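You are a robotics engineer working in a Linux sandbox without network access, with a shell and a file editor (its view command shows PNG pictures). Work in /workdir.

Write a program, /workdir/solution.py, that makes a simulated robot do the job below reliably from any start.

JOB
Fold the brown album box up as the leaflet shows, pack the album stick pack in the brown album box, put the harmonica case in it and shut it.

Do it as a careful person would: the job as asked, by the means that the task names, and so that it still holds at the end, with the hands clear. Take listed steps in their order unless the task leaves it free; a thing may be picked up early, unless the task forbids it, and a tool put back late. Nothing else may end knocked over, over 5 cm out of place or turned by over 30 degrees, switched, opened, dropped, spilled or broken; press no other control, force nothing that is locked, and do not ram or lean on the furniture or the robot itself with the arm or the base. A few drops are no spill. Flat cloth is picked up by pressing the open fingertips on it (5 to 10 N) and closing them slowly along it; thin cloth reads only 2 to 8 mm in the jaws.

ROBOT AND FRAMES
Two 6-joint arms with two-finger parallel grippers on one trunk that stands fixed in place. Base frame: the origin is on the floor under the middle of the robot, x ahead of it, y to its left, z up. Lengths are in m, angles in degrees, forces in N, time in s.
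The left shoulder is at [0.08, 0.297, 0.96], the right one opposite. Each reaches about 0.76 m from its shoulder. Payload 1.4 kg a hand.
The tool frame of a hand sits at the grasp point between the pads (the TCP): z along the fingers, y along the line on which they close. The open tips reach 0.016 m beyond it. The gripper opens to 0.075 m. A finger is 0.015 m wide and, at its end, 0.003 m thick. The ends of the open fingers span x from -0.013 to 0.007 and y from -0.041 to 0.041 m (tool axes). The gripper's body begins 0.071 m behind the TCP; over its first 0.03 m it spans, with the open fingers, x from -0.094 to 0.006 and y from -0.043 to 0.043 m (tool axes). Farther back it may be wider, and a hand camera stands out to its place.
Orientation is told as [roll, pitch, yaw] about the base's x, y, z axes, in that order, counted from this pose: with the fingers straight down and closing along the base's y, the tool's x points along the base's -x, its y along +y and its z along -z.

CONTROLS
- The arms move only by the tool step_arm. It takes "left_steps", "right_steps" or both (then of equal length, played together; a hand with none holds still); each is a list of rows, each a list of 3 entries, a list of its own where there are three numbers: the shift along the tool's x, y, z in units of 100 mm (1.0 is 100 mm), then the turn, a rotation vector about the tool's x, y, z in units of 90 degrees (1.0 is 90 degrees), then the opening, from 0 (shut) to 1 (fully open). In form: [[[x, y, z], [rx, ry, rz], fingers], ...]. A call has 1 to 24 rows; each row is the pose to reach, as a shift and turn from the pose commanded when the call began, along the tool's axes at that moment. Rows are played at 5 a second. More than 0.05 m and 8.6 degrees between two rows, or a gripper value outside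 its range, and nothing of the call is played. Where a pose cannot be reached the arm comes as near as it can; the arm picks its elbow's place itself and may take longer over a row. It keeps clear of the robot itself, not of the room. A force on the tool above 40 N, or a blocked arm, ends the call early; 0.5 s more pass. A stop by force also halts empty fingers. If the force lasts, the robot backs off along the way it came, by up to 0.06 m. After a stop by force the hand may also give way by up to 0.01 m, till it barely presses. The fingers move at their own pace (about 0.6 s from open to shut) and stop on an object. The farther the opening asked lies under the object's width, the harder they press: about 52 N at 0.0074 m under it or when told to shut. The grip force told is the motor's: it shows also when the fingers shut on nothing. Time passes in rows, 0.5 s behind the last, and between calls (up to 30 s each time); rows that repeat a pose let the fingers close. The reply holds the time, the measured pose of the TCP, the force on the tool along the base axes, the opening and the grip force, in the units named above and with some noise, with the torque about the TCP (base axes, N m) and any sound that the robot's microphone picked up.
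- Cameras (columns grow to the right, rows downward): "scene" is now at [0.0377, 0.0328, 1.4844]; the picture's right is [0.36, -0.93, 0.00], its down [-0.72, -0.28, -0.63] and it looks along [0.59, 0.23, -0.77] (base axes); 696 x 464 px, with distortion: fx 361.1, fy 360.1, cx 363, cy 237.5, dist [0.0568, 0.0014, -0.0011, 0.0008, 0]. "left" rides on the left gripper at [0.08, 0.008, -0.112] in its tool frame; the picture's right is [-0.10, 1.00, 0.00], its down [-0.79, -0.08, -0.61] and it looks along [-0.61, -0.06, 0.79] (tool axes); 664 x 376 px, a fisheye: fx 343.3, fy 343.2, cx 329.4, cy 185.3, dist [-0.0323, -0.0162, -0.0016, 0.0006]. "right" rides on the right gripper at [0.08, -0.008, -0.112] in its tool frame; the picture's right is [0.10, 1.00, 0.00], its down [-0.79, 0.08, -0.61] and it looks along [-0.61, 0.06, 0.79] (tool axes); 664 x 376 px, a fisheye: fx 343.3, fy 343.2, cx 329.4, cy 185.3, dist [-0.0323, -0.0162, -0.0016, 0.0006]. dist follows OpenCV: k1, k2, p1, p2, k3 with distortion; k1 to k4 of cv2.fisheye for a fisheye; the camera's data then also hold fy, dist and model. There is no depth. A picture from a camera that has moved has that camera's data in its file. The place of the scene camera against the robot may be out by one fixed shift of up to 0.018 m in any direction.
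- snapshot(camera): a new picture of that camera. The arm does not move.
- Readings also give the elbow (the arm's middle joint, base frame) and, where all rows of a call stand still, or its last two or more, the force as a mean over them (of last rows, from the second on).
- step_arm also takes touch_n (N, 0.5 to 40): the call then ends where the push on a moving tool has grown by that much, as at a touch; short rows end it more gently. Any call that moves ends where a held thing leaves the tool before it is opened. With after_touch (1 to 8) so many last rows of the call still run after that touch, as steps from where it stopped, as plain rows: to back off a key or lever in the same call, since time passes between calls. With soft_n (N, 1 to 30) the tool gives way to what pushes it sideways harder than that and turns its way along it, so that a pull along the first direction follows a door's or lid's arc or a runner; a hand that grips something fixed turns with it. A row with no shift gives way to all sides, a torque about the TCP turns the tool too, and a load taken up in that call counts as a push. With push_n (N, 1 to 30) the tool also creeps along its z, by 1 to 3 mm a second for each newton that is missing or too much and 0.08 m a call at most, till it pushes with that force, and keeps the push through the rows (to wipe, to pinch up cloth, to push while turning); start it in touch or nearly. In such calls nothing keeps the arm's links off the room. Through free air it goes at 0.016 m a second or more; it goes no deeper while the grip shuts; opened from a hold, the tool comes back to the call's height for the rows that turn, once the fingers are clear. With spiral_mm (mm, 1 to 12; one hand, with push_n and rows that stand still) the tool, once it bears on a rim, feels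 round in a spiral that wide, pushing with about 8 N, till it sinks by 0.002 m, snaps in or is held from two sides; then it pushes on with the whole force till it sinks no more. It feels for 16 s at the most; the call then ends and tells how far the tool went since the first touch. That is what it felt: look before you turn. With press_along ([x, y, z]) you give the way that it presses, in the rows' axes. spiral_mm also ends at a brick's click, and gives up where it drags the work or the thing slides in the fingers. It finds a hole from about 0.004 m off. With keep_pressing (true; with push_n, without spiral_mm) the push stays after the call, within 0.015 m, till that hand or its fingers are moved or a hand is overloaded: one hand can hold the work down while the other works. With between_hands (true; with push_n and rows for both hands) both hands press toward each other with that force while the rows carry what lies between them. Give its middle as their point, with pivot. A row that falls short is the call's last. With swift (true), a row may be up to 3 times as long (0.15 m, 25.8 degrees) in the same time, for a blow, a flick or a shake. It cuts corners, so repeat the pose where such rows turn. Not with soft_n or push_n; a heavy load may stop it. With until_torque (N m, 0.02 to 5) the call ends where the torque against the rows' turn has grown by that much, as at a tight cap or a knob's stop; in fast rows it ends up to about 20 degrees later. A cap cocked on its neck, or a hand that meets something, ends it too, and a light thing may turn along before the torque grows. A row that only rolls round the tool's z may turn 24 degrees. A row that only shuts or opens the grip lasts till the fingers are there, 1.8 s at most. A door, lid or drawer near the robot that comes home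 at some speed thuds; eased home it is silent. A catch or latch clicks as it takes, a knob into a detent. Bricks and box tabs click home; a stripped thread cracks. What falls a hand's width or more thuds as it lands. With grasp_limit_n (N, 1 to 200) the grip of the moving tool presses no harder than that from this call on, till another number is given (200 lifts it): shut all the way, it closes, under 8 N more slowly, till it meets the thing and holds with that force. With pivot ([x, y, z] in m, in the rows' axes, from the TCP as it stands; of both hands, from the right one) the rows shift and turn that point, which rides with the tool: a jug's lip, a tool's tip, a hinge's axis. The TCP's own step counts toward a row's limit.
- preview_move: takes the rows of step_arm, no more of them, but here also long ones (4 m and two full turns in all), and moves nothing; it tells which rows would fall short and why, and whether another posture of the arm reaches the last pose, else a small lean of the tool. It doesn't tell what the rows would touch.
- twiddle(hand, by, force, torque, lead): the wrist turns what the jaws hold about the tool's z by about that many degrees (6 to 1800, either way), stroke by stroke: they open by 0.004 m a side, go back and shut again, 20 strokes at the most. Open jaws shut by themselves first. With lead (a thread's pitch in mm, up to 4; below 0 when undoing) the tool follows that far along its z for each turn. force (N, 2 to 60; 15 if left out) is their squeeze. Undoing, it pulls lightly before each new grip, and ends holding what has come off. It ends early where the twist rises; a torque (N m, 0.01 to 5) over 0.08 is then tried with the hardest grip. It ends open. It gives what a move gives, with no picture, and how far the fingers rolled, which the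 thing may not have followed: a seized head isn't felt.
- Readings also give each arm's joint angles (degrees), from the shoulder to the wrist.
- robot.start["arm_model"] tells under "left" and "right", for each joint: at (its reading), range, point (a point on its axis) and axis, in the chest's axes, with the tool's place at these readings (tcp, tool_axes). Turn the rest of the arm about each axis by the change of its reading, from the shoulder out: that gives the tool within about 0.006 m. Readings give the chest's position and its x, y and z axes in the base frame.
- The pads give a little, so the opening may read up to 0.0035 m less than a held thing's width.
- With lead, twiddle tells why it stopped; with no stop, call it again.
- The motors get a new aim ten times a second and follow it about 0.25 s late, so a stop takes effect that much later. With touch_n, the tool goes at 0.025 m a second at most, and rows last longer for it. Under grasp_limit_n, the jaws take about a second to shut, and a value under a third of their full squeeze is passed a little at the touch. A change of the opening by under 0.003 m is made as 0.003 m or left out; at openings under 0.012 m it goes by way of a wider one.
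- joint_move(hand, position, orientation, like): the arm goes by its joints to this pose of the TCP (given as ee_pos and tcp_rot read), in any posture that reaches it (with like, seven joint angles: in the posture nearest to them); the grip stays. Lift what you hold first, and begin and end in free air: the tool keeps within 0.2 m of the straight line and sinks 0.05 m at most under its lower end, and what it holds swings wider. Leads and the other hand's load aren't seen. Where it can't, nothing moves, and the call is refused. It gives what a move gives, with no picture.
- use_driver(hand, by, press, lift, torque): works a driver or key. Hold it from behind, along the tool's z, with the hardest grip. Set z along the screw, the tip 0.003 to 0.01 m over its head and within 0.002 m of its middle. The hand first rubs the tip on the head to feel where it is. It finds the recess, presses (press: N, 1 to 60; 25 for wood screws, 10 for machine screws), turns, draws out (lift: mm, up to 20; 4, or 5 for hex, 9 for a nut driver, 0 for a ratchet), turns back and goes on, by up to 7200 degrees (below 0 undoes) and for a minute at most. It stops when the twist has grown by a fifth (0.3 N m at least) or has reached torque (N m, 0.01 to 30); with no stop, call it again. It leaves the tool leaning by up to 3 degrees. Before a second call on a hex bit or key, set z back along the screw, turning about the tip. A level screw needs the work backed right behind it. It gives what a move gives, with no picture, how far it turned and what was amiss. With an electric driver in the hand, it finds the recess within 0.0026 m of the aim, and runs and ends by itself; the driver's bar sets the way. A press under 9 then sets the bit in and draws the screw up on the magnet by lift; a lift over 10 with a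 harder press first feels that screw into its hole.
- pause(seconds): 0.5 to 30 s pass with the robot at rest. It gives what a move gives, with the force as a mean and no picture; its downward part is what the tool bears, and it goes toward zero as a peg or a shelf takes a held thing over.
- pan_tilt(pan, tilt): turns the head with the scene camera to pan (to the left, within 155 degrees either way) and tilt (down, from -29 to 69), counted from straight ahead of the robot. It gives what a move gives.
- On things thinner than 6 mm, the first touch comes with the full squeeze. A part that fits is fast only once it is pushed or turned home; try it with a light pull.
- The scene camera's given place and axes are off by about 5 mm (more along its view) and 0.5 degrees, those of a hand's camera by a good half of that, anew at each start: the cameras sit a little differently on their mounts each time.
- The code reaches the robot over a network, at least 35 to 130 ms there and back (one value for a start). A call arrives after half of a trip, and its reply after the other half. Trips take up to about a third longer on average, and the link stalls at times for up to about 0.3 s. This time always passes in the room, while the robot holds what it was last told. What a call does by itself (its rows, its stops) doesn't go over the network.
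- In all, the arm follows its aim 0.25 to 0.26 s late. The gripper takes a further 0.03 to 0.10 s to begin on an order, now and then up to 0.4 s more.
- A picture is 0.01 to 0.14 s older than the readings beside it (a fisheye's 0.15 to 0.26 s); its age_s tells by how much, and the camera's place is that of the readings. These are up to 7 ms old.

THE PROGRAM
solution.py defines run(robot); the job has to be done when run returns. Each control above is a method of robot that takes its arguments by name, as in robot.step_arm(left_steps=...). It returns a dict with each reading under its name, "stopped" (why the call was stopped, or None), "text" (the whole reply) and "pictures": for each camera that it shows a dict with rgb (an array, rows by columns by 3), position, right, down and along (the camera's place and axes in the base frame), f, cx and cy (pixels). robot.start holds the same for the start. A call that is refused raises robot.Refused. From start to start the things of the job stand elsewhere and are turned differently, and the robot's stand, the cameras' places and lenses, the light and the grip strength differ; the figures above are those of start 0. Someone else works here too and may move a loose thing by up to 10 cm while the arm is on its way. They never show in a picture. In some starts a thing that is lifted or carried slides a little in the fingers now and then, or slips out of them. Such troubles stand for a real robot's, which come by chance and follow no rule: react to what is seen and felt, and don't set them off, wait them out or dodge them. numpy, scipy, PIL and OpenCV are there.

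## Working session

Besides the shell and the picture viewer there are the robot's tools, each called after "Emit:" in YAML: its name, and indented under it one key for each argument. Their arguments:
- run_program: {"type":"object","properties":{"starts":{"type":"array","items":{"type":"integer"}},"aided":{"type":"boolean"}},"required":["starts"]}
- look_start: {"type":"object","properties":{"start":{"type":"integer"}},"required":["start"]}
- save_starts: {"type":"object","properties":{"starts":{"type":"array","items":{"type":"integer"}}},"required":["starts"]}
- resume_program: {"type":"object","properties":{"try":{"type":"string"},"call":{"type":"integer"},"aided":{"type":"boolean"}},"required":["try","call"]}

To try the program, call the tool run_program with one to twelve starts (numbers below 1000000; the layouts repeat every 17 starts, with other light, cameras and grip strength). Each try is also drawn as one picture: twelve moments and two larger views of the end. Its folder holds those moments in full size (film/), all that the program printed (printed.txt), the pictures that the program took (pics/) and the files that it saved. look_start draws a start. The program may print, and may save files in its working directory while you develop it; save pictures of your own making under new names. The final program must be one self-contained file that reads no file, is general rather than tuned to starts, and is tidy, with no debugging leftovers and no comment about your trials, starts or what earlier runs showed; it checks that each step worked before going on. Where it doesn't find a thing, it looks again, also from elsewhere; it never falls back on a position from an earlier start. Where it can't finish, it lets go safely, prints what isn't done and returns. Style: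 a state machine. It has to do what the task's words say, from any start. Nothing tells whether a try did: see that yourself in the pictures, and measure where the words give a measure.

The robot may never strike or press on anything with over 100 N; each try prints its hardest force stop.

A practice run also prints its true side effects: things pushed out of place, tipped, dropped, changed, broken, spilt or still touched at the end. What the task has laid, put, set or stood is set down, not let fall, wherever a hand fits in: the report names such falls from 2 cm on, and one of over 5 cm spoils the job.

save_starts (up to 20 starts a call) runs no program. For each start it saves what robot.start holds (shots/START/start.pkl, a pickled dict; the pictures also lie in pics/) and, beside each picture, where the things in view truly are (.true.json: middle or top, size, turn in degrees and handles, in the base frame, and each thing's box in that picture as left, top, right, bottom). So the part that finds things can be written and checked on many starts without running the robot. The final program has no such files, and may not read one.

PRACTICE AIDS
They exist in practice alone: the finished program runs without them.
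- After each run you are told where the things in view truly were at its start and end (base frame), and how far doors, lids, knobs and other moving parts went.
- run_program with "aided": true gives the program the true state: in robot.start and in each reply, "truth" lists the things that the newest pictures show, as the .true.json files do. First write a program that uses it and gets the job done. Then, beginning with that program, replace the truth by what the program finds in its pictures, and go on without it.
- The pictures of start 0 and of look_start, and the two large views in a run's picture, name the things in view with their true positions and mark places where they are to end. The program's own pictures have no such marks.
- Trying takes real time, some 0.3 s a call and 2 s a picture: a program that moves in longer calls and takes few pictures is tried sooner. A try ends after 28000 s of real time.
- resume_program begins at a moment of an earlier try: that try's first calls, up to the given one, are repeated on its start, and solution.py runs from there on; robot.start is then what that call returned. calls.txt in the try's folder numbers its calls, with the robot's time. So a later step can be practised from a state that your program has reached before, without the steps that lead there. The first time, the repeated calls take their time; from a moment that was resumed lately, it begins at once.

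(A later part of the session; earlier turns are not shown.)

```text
truly, at the end (base frame, m): brown album box middle [0.468, 0.296, 0.741], turned -23.0 degrees; album stick pack middle [0.396, -0.156, 0.749], turned 145.0 degrees; brown album box inside top [0.468, 0.298, 0.743], turned -23.0 degrees; harmonica case middle [0.489, -0.124, 0.751], turned 87.0 degrees; brown album box left side middle [0.376, 0.335, 0.766], turned to 83.7 degrees (shut 90.0, open 0.0); brown album box left front ear middle [0.334, 0.236, 0.766], turned to -0.8 degrees (shut 90.0, open 0.0); brown album box left back ear middle [0.418, 0.432, 0.766], turned to -0.8 degrees (shut 90.0, open 0.0); brown album box front wall middle [0.426, 0.198, 0.742], turned to 0.1 degrees (shut 90.0, open 0.0); brown album box back wall middle [0.509, 0.394, 0.741], turned to -0.0 degrees (shut 90.0, open 0.0); brown album box wall top middle [0.415, 0.173, 0.742], turned to -0.1 degrees (shut 90.0, open 0.0); brown album box right side middle [0.56, 0.257, 0.766], turned to 81.0 degrees (shut 90.0, open 0.0); brown album box inner wall middle [0.404, 0.148, 0.742], turned to -0.0 degrees (shut 90.0, open 0.0); brown album box right front ear middle [0.518, 0.158, 0.766], turned to -0.5 degrees (shut 90.0, open 0.0); brown album box right back ear middle [0.602, 0.354, 0.766], turned to -0.5 degrees (shut 90.0, open 0.0); brown album box left lid wing middle [0.448, 0.533, 0.742], turned to 0.1 degrees (shut 90.0, open 0.0); brown album box lid middle [0.549, 0.487, 0.741], turned to 0.0 degrees (shut 90.0, open 0.0)
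truly, parts that move: brown album box left back ear turns from 90 (shut) to 0 (open) degrees: 0 at the start, -10.2 to 0.5 on the way, -0.8 at the end; brown album box left side turns from 90 (shut) to 0 (open) degrees: 0 at the start, 0 to 140.9 on the way, 83.7 at the end; brown album box back wall turns from 90 (shut) to 0 (open) degrees: -0 at the start, -0.3 to 0.5 on the way, -0 at the end; brown album box left lid wing turns from 90 (shut) to 0 (open) degrees: 0 at the start, 0 to 0.1 on the way, 0.1 at the end; brown album box left front ear turns from 90 (shut) to 0 (open) degrees: -0 at the start, -9.9 to 0.3 on the way, -0.8 at the end; brown album box lid turns from 90 (shut) to 0 (open) degrees: -0 at the start, -0.4 to 0.2 on the way, 0 at the end; brown album box front wall turns from 90 (shut) to 0 (open) degrees: -0 at the start, -0 to 0.4 on the way, 0.1 at the end; brown album box wall top turns from 90 (shut) to 0 (open) degrees: -0 at the start, -0.1 to -0 on the way, -0.1 at the end

start 77: the program ran to its end; ended at 406 s after 210 calls; force stops 0; side effects: none; picture: runs/098_start77/film.png
truly, at the start (base frame, m): brown album box middle [0.468, 0.118, 0.741], turned 30.0 degrees; album stick pack middle [0.681, -0.094, 0.749], turned 44.0 degrees; brown album box inside top [0.468, 0.12, 0.743], turned 30.0 degrees; harmonica case middle [0.688, 0.019, 0.751], turned -131.0 degrees; brown album box left back ear middle [0.311, 0.148, 0.741], turned to 0.0 degrees (shut 90.0, open 0.0); brown album box left lid wing middle [0.266, 0.244, 0.741], turned to 0.0 degrees (shut 90.0, open 0.0); brown album box back wall middle [0.415, 0.21, 0.741], turned to -0.0 degrees (shut 90.0, open 0.0); brown album box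 left side middle [0.364, 0.057, 0.741], turned to 0.0 degrees (shut 90.0, open 0.0); brown album box lid middle [0.363, 0.297, 0.741], turned to 0.0 degrees (shut 90.0, open 0.0); brown album box lid flap middle [0.315, 0.38, 0.741], turned to 0.0 degrees (shut 90.0, open 0.0); brown album box left front ear middle [0.418, -0.036, 0.741], turned to -0.0 degrees (shut 90.0, open 0.0); brown album box right lid wing middle [0.457, 0.356, 0.741], turned to 0.0 degrees (shut 90.0, open 0.0); brown album box right back ear middle [0.519, 0.271, 0.741], turned to 0.0 degrees (shut 90.0, open 0.0); brown album box front wall middle [0.522, 0.027, 0.741], turned to -0.0 degrees (shut 90.0, open 0.0); brown album box right side middle [0.573, 0.18, 0.741], turned to 0.0 degrees (shut 90.0, open 0.0); brown album box wall top middle [0.536, 0.003, 0.741], turned to -0.0 degrees (shut 90.0, open 0.0)
truly, at the end (base frame, m): brown album box middle [0.357, 0.172, 0.741], turned 23.0 degrees; album stick pack middle [0.681, -0.094, 0.749], turned 44.0 degrees; brown album box inside top [0.356, 0.174, 0.743], turned 23.0 degrees; harmonica case middle [0.688, 0.019, 0.751], turned -131.0 degrees; brown album box right side middle [0.448, 0.212, 0.766], turned to 82.8 degrees (shut 90.0, open 0.0); brown album box right back ear middle [0.406, 0.309, 0.766], turned to 0.1 degrees (shut 90.0, open 0.0); brown album box right front ear middle [0.491, 0.113, 0.766], turned to 0.1 degrees (shut 90.0, open 0.0); brown album box back wall middle [0.315, 0.27, 0.742], turned to 0.0 degrees (shut 90.0, open 0.0); brown album box front wall middle [0.399, 0.075, 0.742], turned to 0.3 degrees (shut 90.0, open 0.0); brown album box wall top middle [0.41, 0.049, 0.742], turned to -0.1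 degrees (shut 90.0, open 0.0); brown album box left side middle [0.266, 0.133, 0.766], turned to 83.4 degrees (shut 90.0, open 0.0); brown album box inner wall middle [0.421, 0.024, 0.742], turned to -0.0 degrees (shut 90.0, open 0.0); brown album box left back ear middle [0.224, 0.23, 0.766], turned to -0.3 degrees (shut 90.0, open 0.0); brown album box left front ear middle [0.308, 0.034, 0.766], turned to -0.3 degrees (shut 90.0, open 0.0); brown album box right lid wing middle [0.375, 0.41, 0.742], turned to 0.4 degrees (shut 90.0, open 0.0); brown album box lid middle [0.275, 0.363, 0.742], turned to -0.0 degrees (shut 90.0, open 0.0)
truly, parts that move: brown album box left back ear turns from 90 (shut) to 0 (open) degrees: 0 at the start, -11.8 to 0.1 on the way, -0.3 at the end; brown album box left lid wing turns from 90 (shut) to 0 (open) degrees: 0 at the start, 0 to 0.1 on the way, 0.1 at the end; brown album box back wall turns from 90 (shut) to 0 (open) degrees: -0 at the start, -0.6 to 0.2 on the way, 0 at the end; brown album box left side turns from 90 (shut) to 0 (open) degrees: 0 at the start, 0 to 141.6 on the way, 83.4 at the end; brown album box lid turns from 90 (shut) to 0 (open) degrees: 0 at the start, -0.2 to 0.2 on the way, -0 at the end; brown album box lid flap turns from 90 (shut) to 0 (open) degrees: 0 at the start, 0 to 0 on the way, 0 at the end; brown album box left front ear turns from 90 (shut) to 0 (open) degrees: -0 at the start, -11.5 to -0 on the way, -0.3 at the end; brown album box right lid wing turns from 90 (shut) to 0 (open) degrees: 0 at the start, 0 to 0.5 on the way, 0.4 at the end

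start 78: the program ran to its end; ended at 433 s after 246 calls; force stops 1, the hardest at 40 N; side effects: merch box on the floor; merch box right back ear is still touched; picture: runs/098_start78/film.png
truly, at the start (base frame, m): brown album box middle [0.396, 0.147, 0.741], turned 2.0 degrees; album stick pack middle [0.41, -0.117, 0.749], turned -62.0 degrees; brown album box inside top [0.396, 0.149, 0.743], turned 2.0 degrees; harmonica case middle [0.539, -0.065, 0.751], turned 98.0 degrees; brown album box back wall middle [0.393, 0.253, 0.741], turned to -0.0 degrees (shut 90.0, open 0.0); brown album box left back ear middle [0.272, 0.249, 0.741], turned to 0.0 degrees (shut 90.0, open 0.0); brown album box left side middle [0.275, 0.144, 0.741], turned to 0.0 degrees (shut 90.0, open 0.0); brown album box inner wall middle [0.401, -0.015, 0.741], turned to 0.0 degrees (shut 90.0, open 0.0); brown album box lid middle [0.39, 0.354, 0.741], turned to 0.0 degrees (shut 90.0, open 0.0); brown album box right back ear middle [0.514, 0.256, 0.741], turned to 0.0 degrees (shut 90.0, open 0.0); brown album box wall top middle [0.4, 0.013, 0.741], turned to -0.0 degrees (shut 90.0, open 0.0); brown album box left front ear middle [0.278, 0.036, 0.741], turned to -0.0 degrees (shut 90.0, open 0.0); brown album box right side middle [0.517, 0.15, 0.741], turned to 0.0 degrees (shut 90.0, open 0.0); brown album box left lid wing middle [0.279, 0.354, 0.741], turned to 0.0 degrees (shut 90.0, open 0.0); brown album box front wall middle [0.399, 0.041, 0.741], turned to -0.0 degrees (shut 90.0, open 0.0); brown album box right lid wing middle [0.501, 0.36, 0.741], turned to 0.0 degrees (shut 90.0, open 0.0)
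truly, at the end (base frame, m): album stick pack middle [0.41, -0.117, 0.749], turned -62.0 degrees; harmonica case middle [0.539, -0.065, 0.751], turned 98.0 degrees; desk mat middle [0.194, -0.844, 0.751], turned 180.0 degrees
truly, parts that move: brown album box back wall turns from 90 (shut) to 0 (open) degrees: -0 at the start, -0 to 0.2 on the way, 0.1 at the end; brown album box left back ear turns from 90 (shut) to 0 (open) degrees: 0 at the start, 0 to 0.3 on the way, 0.1 at the end; brown album box left side turns from 90 (shut) to 0 (open) degrees: 0 at the start, 0 to 0.3 on the way, 0.2 at the end; brown album box inner wall turns from 90 (shut) to 0 (open) degrees: 0 at the start, 0 to 0 on the way, 0 at the end; brown album box lid turns from 90 (shut) to 0 (open) degrees: 0 at the start, -0.2 to 0 on the way, 0 at the end; brown album box right back ear turns from 90 (shut) to 0 (open) degrees: 0 at the start, 0 to 0.3 on the way, 0.2 at the end; brown album box wall top turns from 90 (shut) to 0 (open) degrees: -0 at the start, -0.1 to -0 on the way, 0 at the end; brown album box left front ear turns from 90 (shut) to 0 (open) degrees: -0 at the start, -0 to 0.3 on the way, 0 at the end
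Stopped, as there is no place for the box where the hands can work on it. Not done: fold the sides up; turn the ears in; roll the front wall over the ears and lock it; make sure that the front wall is locked; pack the items; draw an item nearer; fold the lid's wings and flap; bring the lid over; tuck the flap in and press the lid shut; make sure that the lid stays shut.

start 84: the program ran to its end; ended at 547 s after 283 calls; force stops 1, the hardest at 40 N; side effects: none; picture: runs/098_start84/film.png
truly, at the start (base frame, m): brown album box middle [0.441, 0.158, 0.741], turned 19.0 degrees; album stick pack middle [0.451, -0.157, 0.749], turned 108.0 degrees; brown album box inside top [0.44, 0.16, 0.743], turned 19.0 degrees; harmonica case middle [0.55, -0.161, 0.751], turned -55.0 degrees; brown album box left back ear middle [0.292, 0.22, 0.741], turned to 0.0 degrees (shut 90.0, open 0.0); brown album box left side middle [0.326, 0.119, 0.741], turned to 0.0 degrees (shut 90.0, open 0.0); brown album box back wall middle [0.407, 0.259, 0.741], turned to -0.0 degrees (shut 90.0, open 0.0); brown album box left lid wing middle [0.268, 0.322, 0.741], turned to 0.0 degrees (shut 90.0, open 0.0); brown album box left front ear middle [0.36, 0.018, 0.741], turned to -0.0 degrees (shut 90.0, open 0.0); brown album box lid middle [0.374, 0.355, 0.741], turned to -0.0 degrees (shut 90.0, open 0.0); brown album box front wall middle [0.475, 0.058, 0.741], turned to -0.0 degrees (shut 90.0, open 0.0); brown album box wall top middle [0.484, 0.031, 0.741], turned to -0.0 degrees (shut 90.0, open 0.0); brown album box inner wall middle [0.492, 0.005, 0.741], turned to -0.0 degrees (shut 90.0, open 0.0); brown album box right back ear middle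 [0.521, 0.297, 0.741], turned to 0.0 degrees (shut 90.0, open 0.0); brown album box right side middle [0.555, 0.197, 0.741], turned to 0.0 degrees (shut 90.0, open 0.0); cooler power button middle [0.689, -0.513, 0.76], slid to -0.0 (shut 0.0, open 0.001)
truly, at the end (base frame, m): brown album box middle [0.495, 0.281, 0.742], turned -23.0 degrees; album stick pack middle [0.451, -0.157, 0.749], turned 108.0 degrees; brown album box inside top [0.496, 0.282, 0.743], turned -23.0 degrees; harmonica case middle [0.55, -0.161, 0.751], turned -55.0 degrees; brown album box left side middle [0.403, 0.32, 0.766], turned to 81.0 degrees (shut 90.0, open 0.0); brown album box left front ear middle [0.36, 0.222, 0.766], turned to -1.2 degrees (shut 90.0, open 0.0); brown album box left back ear middle [0.445, 0.418, 0.766], turned to -1.2 degrees (shut 90.0, open 0.0); brown album box front wall middle [0.453, 0.183, 0.742], turned to 0.1 degrees (shut 90.0, open 0.0); brown album box wall top middle [0.442, 0.158, 0.742], turned to -0.0 degrees (shut 90.0, open 0.0); brown album box back wall middle [0.537, 0.378, 0.742], turned to -0.0 degrees (shut 90.0, open 0.0); brown album box inner wall middle [0.431, 0.132, 0.742], turned to -0.0 degrees (shut 90.0, open 0.0); brown album box right side middle [0.587, 0.241, 0.766], turned to 80.8 degrees (shut 90.0, open 0.0); brown album box right front ear middle [0.545, 0.142, 0.766], turned to -0.4 degrees (shut 90.0, open 0.0); brown album box right back ear middle [0.63, 0.338, 0.766], turned to -0.4 degrees (shut 90.0, open 0.0); brown album box left lid wing middle [0.477, 0.518, 0.742], turned to 0.3 degrees (shut 90.0, open 0.0); brown album box lid middle [0.577, 0.471, 0.741], turned to 0.0 degrees (shut 90.0, open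 0.0)
truly, parts that move: brown album box left back ear turns from 90 (shut) to 0 (open) degrees: 0 at the start, -6.2 to 0.3 on the way, -1.2 at the end; brown album box left side turns from 90 (shut) to 0 (open) degrees: 0 at the start, 0 to 137.2 on the way, 81 at the end; brown album box back wall turns from 90 (shut) to 0 (open) degrees: -0 at the start, -0.6 to 0.3 on the way, -0 at the end; brown album box left lid wing turns from 90 (shut) to 0 (open) degrees: 0 at the start, 0 to 0.3 on the way, 0.3 at the end; brown album box left front ear turns from 90 (shut) to 0 (open) degrees: -0 at the start, -6.2 to 0.3 on the way, -1.2 at the end; brown album box lid turns from 90 (shut) to 0 (open) degrees: -0 at the start, -0.2 to 0.1 on the way, 0 at the end; brown album box front wall turns from 90 (shut) to 0 (open) degrees: -0 at the start, -0 to 0.4 on the way, 0.1 at the end; brown album box wall top turns from 90 (shut) to 0 (open) degrees: -0 at the start, -0.1 to -0 on the way, -0 at the end

start 94: the program ran to its end; ended at 360 s after 189 calls; force stops 0; side effects: none; picture: runs/098_start94/film.png
truly, at the start (base frame, m): brown album box middle [0.468, 0.118, 0.741], turned 30.0 degrees; album stick pack middle [0.681, -0.094, 0.749], turned 44.0 degrees; brown album box inside top [0.468, 0.12, 0.743], turned 30.0 degrees; harmonica case middle [0.688, 0.019, 0.751], turned -131.0 degrees; brown album box left back ear middle [0.311, 0.148, 0.741], turned to 0.0 degrees (shut 90.0, open 0.0); brown album box left lid wing middle [0.266, 0.244, 0.741], turned to 0.0 degrees (shut 90.0, open 0.0); brown album box left front ear middle [0.418, -0.036, 0.741], turned to -0.0 degrees (shut 90.0, open 0.0); brown album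 box back wall middle [0.415, 0.21, 0.741], turned to -0.0 degrees (shut 90.0, open 0.0); brown album box lid middle [0.363, 0.297, 0.741], turned to 0.0 degrees (shut 90.0, open 0.0); brown album box left side middle [0.364, 0.057, 0.741], turned to 0.0 degrees (shut 90.0, open 0.0); brown album box lid flap middle [0.315, 0.38, 0.741], turned to 0.0 degrees (shut 90.0, open 0.0); brown album box wall top middle [0.536, 0.003, 0.741], turned to -0.0 degrees (shut 90.0, open 0.0); brown album box front wall middle [0.522, 0.027, 0.741], turned to -0.0 degrees (shut 90.0, open 0.0); brown album box inner wall middle [0.55, -0.021, 0.741], turned to 0.0 degrees (shut 90.0, open 0.0); brown album box right lid wing middle [0.457, 0.356, 0.741], turned to 0.0 degrees (shut 90.0, open 0.0); brown album box right back ear middle [0.519, 0.271, 0.741], turned to 0.0 degrees (shut 90.0, open 0.0)
truly, at the end (base frame, m): brown album box middle [0.396, 0.09, 0.741], turned 27.0 degrees; album stick pack middle [0.681, -0.094, 0.749], turned 44.0 degrees; brown album box inside top [0.396, 0.092, 0.743], turned 27.0 degrees; harmonica case middle [0.688, 0.019, 0.751], turned -131.0 degrees; brown album box right side middle [0.485, 0.135, 0.766], turned to 83.8 degrees (shut 90.0, open 0.0); brown album box right back ear middle [0.437, 0.23, 0.766], turned to -0.1 degrees (shut 90.0, open 0.0); brown album box right front ear middle [0.533, 0.04, 0.766], turned to -0.1 degrees (shut 90.0, open 0.0); brown album box front wall middle [0.445, -0.004, 0.742], turned to 0.2 degrees (shut 90.0, open 0.0); brown album box back wall middle [0.348, 0.185, 0.741], turned to 0.0 degrees (shut 90.0, open 0.0); brown album box wall top middle [0.457, -0.029, 0.742], turned to -0.0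 degrees (shut 90.0, open 0.0); brown album box left side middle [0.307, 0.045, 0.766], turned to 80.5 degrees (shut 90.0, open 0.0); brown album box inner wall middle [0.47, -0.054, 0.742], turned to -0.0 degrees (shut 90.0, open 0.0); brown album box left back ear middle [0.259, 0.139, 0.766], turned to -0.0 degrees (shut 90.0, open 0.0); brown album box left front ear middle [0.355, -0.051, 0.766], turned to 0.0 degrees (shut 90.0, open 0.0); brown album box right lid wing middle [0.4, 0.328, 0.742], turned to 0.2 degrees (shut 90.0, open 0.0); brown album box lid middle [0.302, 0.275, 0.741], turned to -0.0 degrees (shut 90.0, open 0.0)
truly, parts that move: brown album box left back ear turns from 90 (shut) to 0 (open) degrees: 0 at the start, -8.2 to 0.1 on the way, -0 at the end; brown album box left lid wing turns from 90 (shut) to 0 (open) degrees: 0 at the start, 0 to 0.1 on the way, 0.1 at the end; brown album box left front ear turns from 90 (shut) to 0 (open) degrees: -0 at the start, -8.3 to -0 on the way, 0 at the end; brown album box back wall turns from 90 (shut) to 0 (open) degrees: -0 at the start, -0.6 to 0.2 on the way, 0 at the end; brown album box lid turns from 90 (shut) to 0 (open) degrees: 0 at the start, -0.3 to 0.1 on the way, -0 at the end; brown album box left side turns from 90 (shut) to 0 (open) degrees: 0 at the start, 0 to 138.5 on the way, 80.5 at the end; brown album box lid flap turns from 90 (shut) to 0 (open) degrees: 0 at the start, 0 to 0 on the way, 0 at the end; brown album box wall top turns from 90 (shut) to 0 (open) degrees: -0 at the start, -0.1 to -0 on the way, -0 at the end
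```

```bash
cd /workdir; ls; ls dev; ls runs | tail -30
```

```text
dev
pics
runs
shots
solution.py
start0
base0.py
base1.py
cal1.py
cal2.py
cal3.py
ck.py
dbg.py
e1.py
e2.py
e3.py
e4.py
e5.py
e6.py
ed.py
embed.py
f1.py
f1t.py
f2.py
f3.py
final.sh
fing.py
fl
geo.py
iv.py
last
lay.py
lg
lib.py
lifts.py
maps.py
mk.sh
mock.py
mockall.sh
mont.py
o.py
old
p1.py
pinch.py
r1.py
r2.py
r3.py
r4.py
r5.py
scans
sol_094.py
src
src_bak_0630
src_bak_0720
src_bak_1200
st.py
stat1.py
stat2.py
t.py
t_col.py
t_col2.py
t_col3.py
t_col4.py
t_item.py
t_scan.py
tools.py
tv.py
vis.py
vv.py
x1.py
x2.py
x3.py
xp.py
094_start63
094_start64
094_start65
094_start66
094_start67
094_start68
095_start111
095_start57
095_start58
095_start60
095_start67
095_start74
095_start75
095_start76
095_start77
095_start78
095_start84
095_start94
096_start60
097_start60
098_start57
098_start58
098_start60
098_start67
098_start74
098_start75
098_start77
098_start78
098_start84
098_start94
```

```bash
cd /workdir; cat dev/x3.py; tail -60 runs/098_start78/log.txt | cut -c1-220
```

```text
OPT.update(stop='ears', save=False, forces=('lift',))
VARS = {1: (30, 8, 0), 2: (25, 5, 1), 3: (25, 9, 1), 4: (30, 5, 1)}
def lift(self, arm, angle):
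    D['v'] = (D.get('v', int(abs(arm.rig.robot.start['left_ee_pos'][0]) * 1e4)) + 1); v = D['v'] % 4 + 1; PR, IN, AD = VARS[v]; P('VARIANT', v)
    reach = self.edge(angle)[0]
    arm.glide(self.toe((reach + 7, 45), -4.5, WIDE), self.toe((reach + 7, 5), -4.5, WIDE))
    arm.glide(self.toe((reach + 7, -1.5), -4.5, WIDE, press=2.5),
              self.toe((reach - 2, -1.5), -4.5, WIDE, press=2, inward=1), speed=0.02)
    now = self.measure(arm, WIDE / 2)[0]
    self.origin = self.origin + self.out * min(0, now - reach) / 1000
    depth = WIDE - max(now, reach)
    x, z = self.edge(np.arange(angle, 80.0)) + [[depth + 3], [-1.5]]
    overlap = max(0.0, z[0] + 3)
    spans = np.sqrt(x * x + z * z - overlap ** 2)
    tilts = (np.arctan2(z, x) - np.arctan2(overlap, spans)) / RAD
    slack = 0
    def pose(tilt, twist=0.0):
        late, early = np.clip((tilt - 10) / 18, 0, 1), np.clip((tilt + 2.6) / 8.6, 0, 1)
        return self.heel(depth, tilt, np.interp(tilt, tilts, spans), press=25 + (PR - 25) * early - 7 * late, inward=5 + (IN - 5) * min(1, 2 * early) - 4 * late,
                         twist=twist, squeeze=np.interp(tilt, (-2.3, 8, 26), (11, 13, 14) if AD else (11, 14, 18)) + slack)
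    arm.glide(self.heel(depth, -3.5, WIDE, press=3, twist=0.12),
              self.heel(depth, -2.6, WIDE, press=25, inward=5, twist=0.22))
    arm.glide(pose(-2.6, 0.22), dwell=2, grasp_limit_n=21 if angle < 5 else 16)
    for part, spin in (((1.5,), 5), ((6, 10), 15), (np.linspace(10, self.top, 5)[1:3], 25), (np.linspace(10, self.top, 5)[3:], 25)):
        if AD: slack += np.clip(6 - (arm.width - arm.opening) * 1000, 0, 4)
        arm.glide(*[pose(t) for t in part], spin=spin)
    arm.glide(self.heel(depth, self.top, WIDE, press=6), grasp_limit_n=200)
    arm.glide(self.heel(depth, 0, WIDE, press=1), self.heel(depth, 0, WIDE, 50))
Folder.lift = lift
197 lift L B(-16,-1) A(37,18) th19 w56 g2 F11,2 sR=30 box(265,169,-9)
198 lift L B(-17,1) A(25,22) th27 w46 F7,-0 sR=13 box(258,171,-10)
199 lift L B(-23,1) A(42,37) th28 w75 F2,1 box(253,174,-10)
200 lift L B(-26,51) A(49,50) th-0 w75 F-2,0
201 travel L w75
202 LOOK l ok 0.96 dbox[ 2.4 -0.3 -0.6] sR=13/13
== sides 13 call 202 t=359 
ROOM [('l', 'side R', 0, -1, 0)] '16') [254.2 174.2 -11. ]
203 travel L w75
204 travel L w75
205 LOOK l ok 0.89 dbox[ 3.  -0.3 -0.5]
VARIANT 1
206 lift L B(-19,11) A(56,5) th-5 w75 F0,-0
207 lift L B(-26,3) A(48,-2) th-4 w75 F0,0
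208 lift L B(-29,-2) A(45,-5) th-3 w75 F23,-0
209 lift L B(-27,-1) A(44,-5) th-3 w71 g12 F23,1
210 lift L B(-27,-1) A(43,0) th1 w70 g16 F21,1 sR=19
211 lift L B(-23,-1) A(37,9) th10 w61 F15,0 sR=28 box(248,177,-10)
212 lift L B(-23,-0) A(30,17) th18 w56 F9,-1 sR=34 box(242,178,-10)
213 lift L B(-24,1) A(20,23) th27 w50 F6,-1 sR=13 box(233,181,-10)
214 lift L B(-23,2) A(42,37) th28 w74 F2,0
215 lift L B(-28,49) A(47,49) th-0 w75 F-2,0
216 travel L w75
217 LOOK l ok 0.95 dbox[ 2.9 -0.5 -0.2] sR=13/13
== sides 14 call 217 t=387 
ROOM [('l', 'side R', 0, -1, 0)] '7') [234.8 181.  -10.4]
VARIANT 2
218 lift L B(-20,11) A(54,5) th-5 w75 F2,1
219 lift L B(-26,2) A(48,-3) th-4 w75 F2,1
220 lift L B(-29,-2) A(46,-5) th-2 w74 F24,-1
221 lift L B(-25,0) A(47,-2) th-2 w72 F-0,0 box(231,182,-10) STOP row 2 (left hand): F at 40 N (the readings are from after the stop); the commanded pose is now the measured one l F[0.2, 0.5, -0.2] M[0.03, 0.02, 0.03] q[
222 lift R (97,-704,287) w75 F0,1
223 lift L B(-25,-2) A(41,-0) th1 w66 F24,1 sR=19
224 lift L B(-21,-1) A(36,9) th10 w58 g6 F18,1 sR=30 box(227,184,-10)
225 lift L B(-20,-1) A(28,16) th19 w51 F10,2 sR=33 box(221,187,-10)
226 lift L B(-22,1) A(18,21) th27 w44 g14 F8,0 box(211,192,-9)
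227 lift L B(-22,2) A(43,38) th29 w74 F2,0 sR=13
228 lift L B(-34,47) A(40,45) th-2 w74 F-2,0 box(212,192,-11,t35)
229 travel L w74 box(165,154,51,t78)
230 snapshot box(149,149,95,t90)
230 LOOK l FAIL 0.00 dbox[  85.8   32.  -105.4] sR=25/12
231 travel L w74 box(236,146,-124,t148) !heard: thud, thud
232 LOOK l FAIL 0.00 dbox[ -1.2  35.  113.6] sR=25/12
232 LOOK l FAIL 0.00 dbox[ -1.2  35.  113.6] sR=25/12
233 travel L w74
234 pan_tilt
236 LOOK s FAIL 0.34 dbox[ -1.2  35.  113.6] sR=25/12
237 pan_tilt
239 LOOK s FAIL 0.22 dbox[ -1.2  35.  113.6] sR=25/12
240 pan_tilt
242 LOOK s FAIL 0.05 dbox[ -1.2  35.  113.6] sR=25/12
243 pan_tilt
245 LOOK s ok 0.70 dbox[-137.1  -73.3  124.3] sR=53/12
SETBACK ['wrapped', 'sides', 'fold', 'get_ready', 'look']
== sides 15 call 245 t=431 
246 ITEM album s [ 412.6 -116.6] 117 true [ 410. -117.  749.] -62
246 ITEM harmo s [543.  -65.5] 97 true [539. -65. 751.] 98
PLACE [98.9 72.7  0.3] -> [380.  220.    1.6] 17 19 cpu 6
TROUBLE there is no place for the box where the hands can work on it
END t=431 back=0 beL=0 beR=0 flap=0 front=0 feL=0 feR=0 inner=0 lid=0 sL=0 sR=12 top=0 wL=0 wR=0
```

```bash
cd /workdir; grep -n "^==\|ROOM\|PLACE\|VARIANT\|LOOK\|SETBACK\|EDGE\|TABLE" runs/098_start78/log.txt | cut -c1-160 | head -120
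```

```text
1:== survey 0 call 0 t=0 
7:== calibrate 0 call 5 t=9 
9:7 LOOK r ok 0.98 dbox[ 2.8  3.3 -0. ]
11:9 LOOK r ok 0.99 dbox[3.7 3.2 0. ]
13:11 LOOK r ok 0.96 dbox[ 2.5  4.  -0.1]
15:13 LOOK r ok 0.98 dbox[ 3.3  4.1 -0.1]
18:16 LOOK l ok 0.98 dbox[ 0.1  2.3 -0.1]
20:18 LOOK l ok 0.95 dbox[ 1.1  3.2 -0.2]
22:20 LOOK l ok 0.96 dbox[ 1.4  1.  -0.2]
24:22 LOOK l ok 0.98 dbox[ 0.6  1.7 -0.1]
27:== sides 0 call 22 t=46 
28:ROOM [('l', 'side R', 0, 1, -20)] '14') [396.8 148.7   1.6]
30:24 LOOK l ok 0.97 dbox[ 0.2  3.  -0.3]
31:VARIANT 4
43:36 LOOK l ok 0.97 dbox[ 1.2  2.3 -0. ] sR=1/0
44:== sides 1 call 36 t=72 
45:ROOM [('l', 'side R', 0, 1, -10)] '16') [389.4 150.8   1.3]
46:VARIANT 1
58:48 LOOK l ok 0.81 dbox[0.8 1.8 0. ] sR=0/0
59:== sides 2 call 48 t=93 
60:ROOM [('l', 'side R', -25, 1, 0)] '16') [384.4 150.3   1. ]
62:50 LOOK l ok 0.81 dbox[0.1 1.3 0. ]
63:VARIANT 2
75:62 LOOK l ok 0.71 dbox[-0.2 -1.  -0.5] sR=0/1
76:== sides 3 call 62 t=118 
77:ROOM [('l', 'side R', 0, 1, 0)] '17') [377.3 147.    0.1]
79:64 LOOK l ok 0.79 dbox[-0.3 -0.3 -0.2]
80:VARIANT 3
92:76 LOOK l ok 0.74 dbox[0.4 0.5 0.1] sR=2/2
93:== sides 4 call 76 t=143 
94:ROOM [('l', 'side R', -25, 1, -10)] '17') [369.3 148.8   0.1]
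95:VARIANT 4
107:88 LOOK l ok 0.84 dbox[1.4 2.6 0. ] sR=3/2
108:== sides 5 call 88 t=166 
109:ROOM [('l', 'side R', 25, 1, 0)] '19') [351.5 153.2  -0.8]
111:90 LOOK l ok 0.81 dbox[-0.2  1.  -0.1]
112:VARIANT 1
124:102 LOOK l ok 0.86 dbox[ 0.9 -0.6 -0. ] sR=3/3
125:== sides 6 call 102 t=192 
126:ROOM [('l', 'side R', 0, 1, 0)] '19') [343.6 151.9  -1.5]
128:104 LOOK l ok 0.90 dbox[ 1.1 -0.3 -0.1]
129:VARIANT 2
141:116 LOOK l ok 0.90 dbox[ 1.3 -0.2 -0.1] sR=3/4
142:== sides 7 call 116 t=214 
143:ROOM [('l', 'side R', 25, 1, 0)] '17') [332.9 153.8  -2.5]
145:118 LOOK l ok 0.88 dbox[ 0.3 -0.4 -0.4]
146:VARIANT 3
158:130 LOOK l ok 0.90 dbox[ 0.5  0.3 -0.3] sR=4/4
159:== sides 8 call 130 t=236 
160:ROOM [('l', 'side R', 0, 1, 10)] '19') [319.  156.4  -4. ]
162:132 LOOK l ok 0.83 dbox[ 1.  -0.5 -0.4]
163:VARIANT 4
175:144 LOOK l ok 0.87 dbox[ 1.6 -1.2 -0.2] sR=2/3
176:== sides 9 call 144 t=258 
177:ROOM [('l', 'side R', 25, 1, -10)] '17') [310.6 156.6  -5.1]
179:146 LOOK l ok 0.91 dbox[ 1.4 -0.8 -0.4]
180:VARIANT 1
192:158 LOOK l ok 0.94 dbox[ 1.7 -0.3 -0.4] sR=5/4
193:== sides 10 call 158 t=282 
194:ROOM [('l', 'side R', 25, 1, 10)] '17') [298.7 160.6  -6.6]
196:160 LOOK l ok 0.90 dbox[ 1.   0.8 -0.5]
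197:VARIANT 2
209:172 LOOK l ok 0.93 dbox[ 1.7  0.4 -0.3] sR=7/6
210:== sides 11 call 172 t=304 
211:ROOM [('l', 'side R', -25, -1, 0)] '19') [285.1 164.9  -8.9]
214:175 LOOK l ok 0.93 dbox[ 2.5 -1.6 -0.3]
215:VARIANT 3
227:187 LOOK l ok 0.96 dbox[ 2.9 -2.3 -0.2] sR=6/6
228:== sides 12 call 187 t=331 
229:ROOM [('l', 'side R', 25, 1, -10)] '17') [271.2 165.6  -8.7]
232:190 LOOK l ok 0.98 dbox[ 2.6 -0.8 -0.5]
233:VARIANT 4
245:202 LOOK l ok 0.96 dbox[ 2.4 -0.3 -0.6] sR=13/13
246:== sides 13 call 202 t=359 
247:ROOM [('l', 'side R', 0, -1, 0)] '16') [254.2 174.2 -11. ]
250:205 LOOK l ok 0.89 dbox[ 3.  -0.3 -0.5]
251:VARIANT 1
263:217 LOOK l ok 0.95 dbox[ 2.9 -0.5 -0.2] sR=13/13
264:== sides 14 call 217 t=387 
265:ROOM [('l', 'side R', 0, -1, 0)] '7') [234.8 181.  -10.4]
266:VARIANT 2
280:230 LOOK l FAIL 0.00 dbox[  85.8   32.  -105.4] sR=25/12
282:232 LOOK l FAIL 0.00 dbox[ -1.2  35.  113.6] sR=25/12
283:232 LOOK l FAIL 0.00 dbox[ -1.2  35.  113.6] sR=25/12
286:236 LOOK s FAIL 0.34 dbox[ -1.2  35.  113.6] sR=25/12
288:239 LOOK s FAIL 0.22 dbox[ -1.2  35.  113.6] sR=25/12
290:242 LOOK s FAIL 0.05 dbox[ -1.2  35.  113.6] sR=25/12
292:245 LOOK s ok 0.70 dbox[-137.1  -73.3  124.3] sR=53/12
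293:SETBACK ['wrapped', 'sides', 'fold', 'get_ready', 'look']
294:== sides 15 call 245 t=431 
297:PLACE [98.9 72.7  0.3] -> [380.  220.    1.6] 17 19 cpu 6
```

```bash
cd /workdir/dev; wc -l src/*; cat src/65_bench.py
```

```text
   183 src/10_geom.py
   147 src/20_card.py
   309 src/30_est.py
   240 src/35_find.py
   225 src/40_arm.py
   254 src/50_strokes.py
   450 src/55_strokes.py
   216 src/60_plan.py
   218 src/65_bench.py
   410 src/70_job.py
  2652 total


# ---------------------------------------------------------------- the robot at its table

class Trouble(Exception):
    """A step cannot be finished."""


class Setback(Exception):
    """A step has to be begun anew."""


class Bench:
    """Looking, moving the hands through free air and sliding the box."""

    def __init__(self, robot):
        self.rig = Rig(robot)
        self.belief, self.arms = self.rig.belief, self.rig.arms
        self.site = self.planner = None
        self.loose = []         # the items that still lie on the table
        self.unsure = {}        # the range in which each crease may be that was worked since the last look
        self.locked = ()        # the creases that can move no more
        self.watcher = None     # the arm that took the last look, if nothing was touched since

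    def angle(self, crease):
        return self.belief.angles()[crease]

    def obstacles(self, but=None):
        """Points on the tops of the things on the table."""
        return np.vstack([CARD.points(self.belief.frames(), slice(1, None, 9))]
                         + [item.top() for item in self.loose if item is not but])

    def leeway(self, p, R, width, but=None):
        """How far a hand at these poses is, in mm, from the things on the table."""
        middles, radii = hand_balls(p, R, width)
        apart = middles[..., None, :] - self.obstacles(but)
        apart[..., 2] = np.maximum(apart[..., 2], 0)
        return (np.minimum(np.linalg.norm(apart, axis=-1).min(-1), self.site.clearance(middles)) - radii).min(-1) * 1000

    def headroom(self, arm, p, R, width):
        """How far a hand at these poses is, in mm, from the table, the things on it and the other hand."""
        other = next(a for a in self.arms.values() if a is not arm)
        (middles, radii), (others, sizes) = hand_balls(p, R, width), hand_balls(*other.tool(), other.width)
        apart = (np.linalg.norm(middles[..., None, :] - others, axis=-1) - sizes).min(-1)
        return np.minimum(self.leeway(p, R, width),
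                          (np.minimum(apart, middles[..., 2] - TABLE) - 0.02 - radii).min(-1) * 1000)

    def travel(self, arm, pose):
        """Takes a hand to a pose by the lowest way that is clear."""
        def links(pose, up=0.0, back=0.0):
            home = unit((ROOT[arm.hand] - pose.tcp) * (1, 1, 0))
            q = self.belief.link_angles(arm.hand, pose.tcp + EZ * up + home * back, pose.R)[0]
            return np.clip(q, JOINT_LOW + (1, 1, 18, 1, 1, 1), JOINT_HIGH - 1)

        here, rated = arm.here(), []
        for up, back in ((0, 0), (0.03, 0), (0.07, 0.01), (0.12, 0.04), (0.17, 0.08)):
            path = [links(here), links(here, up, back), links(pose, up, back), links(pose)]
            path = path if up else path[::3]
            samples = np.vstack([np.linspace(a, b, 3 + joint_rows(arm.hand, a, b)) for a, b in zip(path, path[1:])])
            p, R = (np.array(part) for part in zip(*[self.belief.true_link(arm.hand, q) for q in samples]))
            room = self.headroom(arm, p, R, max(pose.width, arm.width)) if self.site else np.full(2, 99)
            rated.append((min(room.min() - min(room[0] - 4, room[-1] - 4, 30), 0), -up, path))
            if rated[-1][0] == 0:
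                break
        return arm.swing(max(rated, key=lambda r: r[:2])[2], pose.aim)

    def park(self, arm):
        heading = 56 * np.sign(ROOT[arm.hand][1])
        pose = Pose(ROOT[arm.hand] + (*polar(0.27, heading), 0.06), facing(heading, 15), FULL_OPEN)
        return np.linalg.norm(arm.here().at - pose.at) < 0.04 or self.travel(arm, pose)

    def park_both(self):
        """Parks the hands; one that finds the other in its way goes again."""
        for arm in [arm for arm in self.arms.values() if not self.park(arm)]:
            self.park(arm)

    def let_go(self):
        """Stops pushing, opens both hands where they are, and takes them back, up and away."""
        low = {arm: [arm.here()] for arm in self.arms.values() if arm.here().at[2] < TABLE + 0.13}
        for arm in self.arms.values():
            arm.lead = np.zeros(3)
        if low:
            self.rig.move(low)
        for arm in reversed(low):
            here = arm.here()
            loose, back = here.but(width=min(here.width + 0.02, FULL_OPEN)), here.at - here.R[:, 2] * 0.04
            arm.glide(loose, dwell=3, grasp_limit_n=200)
            arm.glide(loose.but(at=back), loose.but(at=(*back[:2], max(back[2], TABLE + 0.1))))
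        self.park_both()

    def call_on(self, *hands):
        """Parks the hand that is not needed; gives the first of those that are."""
        for hand, arm in self.arms.items():
            if hand not in hands and not self.park(arm):
                self.park_both()
        return self.arms[hands[0]]

    def touched(self, **unsure):
        """Notes that the card was handled, and between which angles these creases may now stand."""
        self.watcher = None
        self.belief.loosen(self.belief.part["box"], (4, 4, 2))
        for crease, angle in self.belief.angles().items():
            if crease not in self.locked:
                self.belief.loosen(self.belief.slot(crease), 1.5 if abs(angle) > 3 else 0.2)
        for crease, (low, likely, high) in unsure.items():
            self.belief.reset(self.belief.slot(crease), likely, 4)
            self.unsure[crease] = (low, high)

    def glance(self, arm, span=0.03, turn=4, doubting=False):
        """Measures the card with a hand's camera where it is, if need be doubting all creases; tells whether it was found."""
        view = self.rig.view(arm.hand)
        standing = {crease: (angle - 22, angle + 22) for crease, angle in self.belief.angles().items()
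                    if angle > 30 and crease not in self.locked}
        found = locate(self.belief, view, self.unsure, span, turn) \
            or doubting and locate(self.belief, view, {**standing, **self.unsure}, span, turn)
        if found:
            self.watcher, self.unsure = arm, {}
        return found

    def look(self, arm, pose):
        """Measures the card with a hand's camera at this pose; where that fails, from higher up and with the head's."""
        if self.watcher is arm and np.linalg.norm(arm.here().tcp - pose.tcp) < 0.025 \
                and np.linalg.norm(rotvec(arm.here().R.T @ pose.R)) < 12:
            return
        self.belief.loosen(self.belief.part["box"], (1, 1, 0.3))
        before = self.belief.box
        for up, span, turn in ((0, 0.03, 4), (0.05, 0.06, 12)):
            self.travel(arm, pose.but(at=pose.at + EZ * up))
            if self.glance(arm, span, turn, up > 0):
                if np.linalg.norm((self.belief.box - before) * (1, 1, 3)) > 35:
                    raise Setback
                return
        self.park_both()
        self.belief.loosen(self.belief.part["box"], (15, 15, 6))
        if not any(locate(self.belief, view, self.unsure, 0.15, 40) for view in self.head_views()):
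            raise Trouble("the box is not found as it should be")
        raise Setback

    def tell_apart(self, arm, guesses):
        """Finds which of several guesses at the creases is right, with a hand's camera if one is given and will do."""
        self.touched()
        self.unsure = {}
        if arm and best_guess(self.belief, self.rig.view(arm.hand), guesses, 0.04, 6):
            return
        if not any(best_guess(self.belief, view, guesses, *search)
                   for view in self.head_views() for search in ((0.03, 4), (0.14, 32))):
            raise Trouble("the box is not found as it should be")

    def head_views(self):
        """Pictures of the table by the head's camera, each from another direction."""
        for pan, tilt in ((20, 52), (0, 48), (38, 56), (-12, 45)):
            self.rig.call("pan_tilt", pan=pan, tilt=tilt)
            self.rig.call("pause", seconds=0.5)
            yield self.rig.view("scene")

    def spot_items(self, items, view):
        """Measures items in a picture; tells whether all of them were in it."""
        return all([item.find(view, self.belief.camera(view)[0], self.site.table) for item in items])

    def get_ready(self, arm, kind, way):
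        """Looks at the card from where a stroke begins; gives that stroke."""
        self.look(arm, kind(self.belief.frames(), *way).outline[0])
        return kind(self.belief.frames(), *way)

    def walls(self):
        """The sides that stand high enough to be taken hold of."""
        return [side for side in ("side L", "side R") if self.angle(side) > 65]

    def grip_for(self, route):
        """A way to hold the box that takes it far along a route, and for how many of its stops; None if there is none."""
        for kind, choices in ((WallHolder, [self.walls()]), (Dragger, [])):
            role = Role(ROOT, kind, *choices, *kind.WAYS)
            for cast in list(role.strokes):
                above = kind(self.belief.frames(), *cast[0][1]).outline[0]
                if self.leeway(above.tcp, above.R, above.width) < 0:
                    del role.strokes[cast]
            for count in range(len(route), 1, -1) if role.strokes else ():
                rating, ((hand, way),) = role.best(self.site, route[:count])
                if rating > 4:
                    return kind, hand, way, count
        return None

    def slide_box(self, route, kind, hand, way, count):
        """Slides the box along a route, as far as one grip takes it."""
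        arm = self.call_on(hand)
        grip = self.get_ready(arm, kind, way)
        if np.linalg.norm((self.belief.box - route[0]) * (1, 1, 3)) > 25:
            return
        grip.take(arm)
        stops = route[:count] + np.linspace(self.belief.box - route[0], 0, count)
        grips = [kind(CARD.frames(stop, self.belief.angles()), *way) for stop in stops[1:]]
        arm.glide(*[grip.sliding(unit((stops[-1] - stops[0]) * (1, 1, 0))) for grip in grips], speed=0.1, spin=30, dwell=2)
        grips[-1].leave(arm)
        self.belief.reset(self.belief.part["box"], stops[-1], (5, 5, 4))
        self.touched()
        self.get_ready(arm, kind, way)

    def route_for(self, steps):
        return self.planner.route(steps, self.belief.box, self.belief.angles(), self.loose)

    def make_room(self, steps):
        """Slides the box, if need be, till the first of the steps can be done; gives each role's arm and way."""
        for tried in range(7):
            rating, cast = steps[0].best(self.site, [self.belief.box])
            rating, grip = min(rating, max(self.site.footing(self.belief.box[None])[0] * 1000 + 12, 1)), None
            if rating <= 0 or rating < 7 and self.walls() and tried < 3:
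                if self.loose and not tried:
                    self.spot_items(self.loose, self.rig.view("scene"))
                route, promised = self.route_for(steps)
                grip = promised >= max(rating + 4, 3) and self.grip_for(route)
            if grip:
                self.slide_box(route, *grip)
            elif rating > 0:
                self.call_on(*[hand for hand, _ in cast])
                return [(self.arms[hand], way) for hand, way in cast]
            else:
                break
        raise Trouble("there is no place for the box where the hands can work on it")
```

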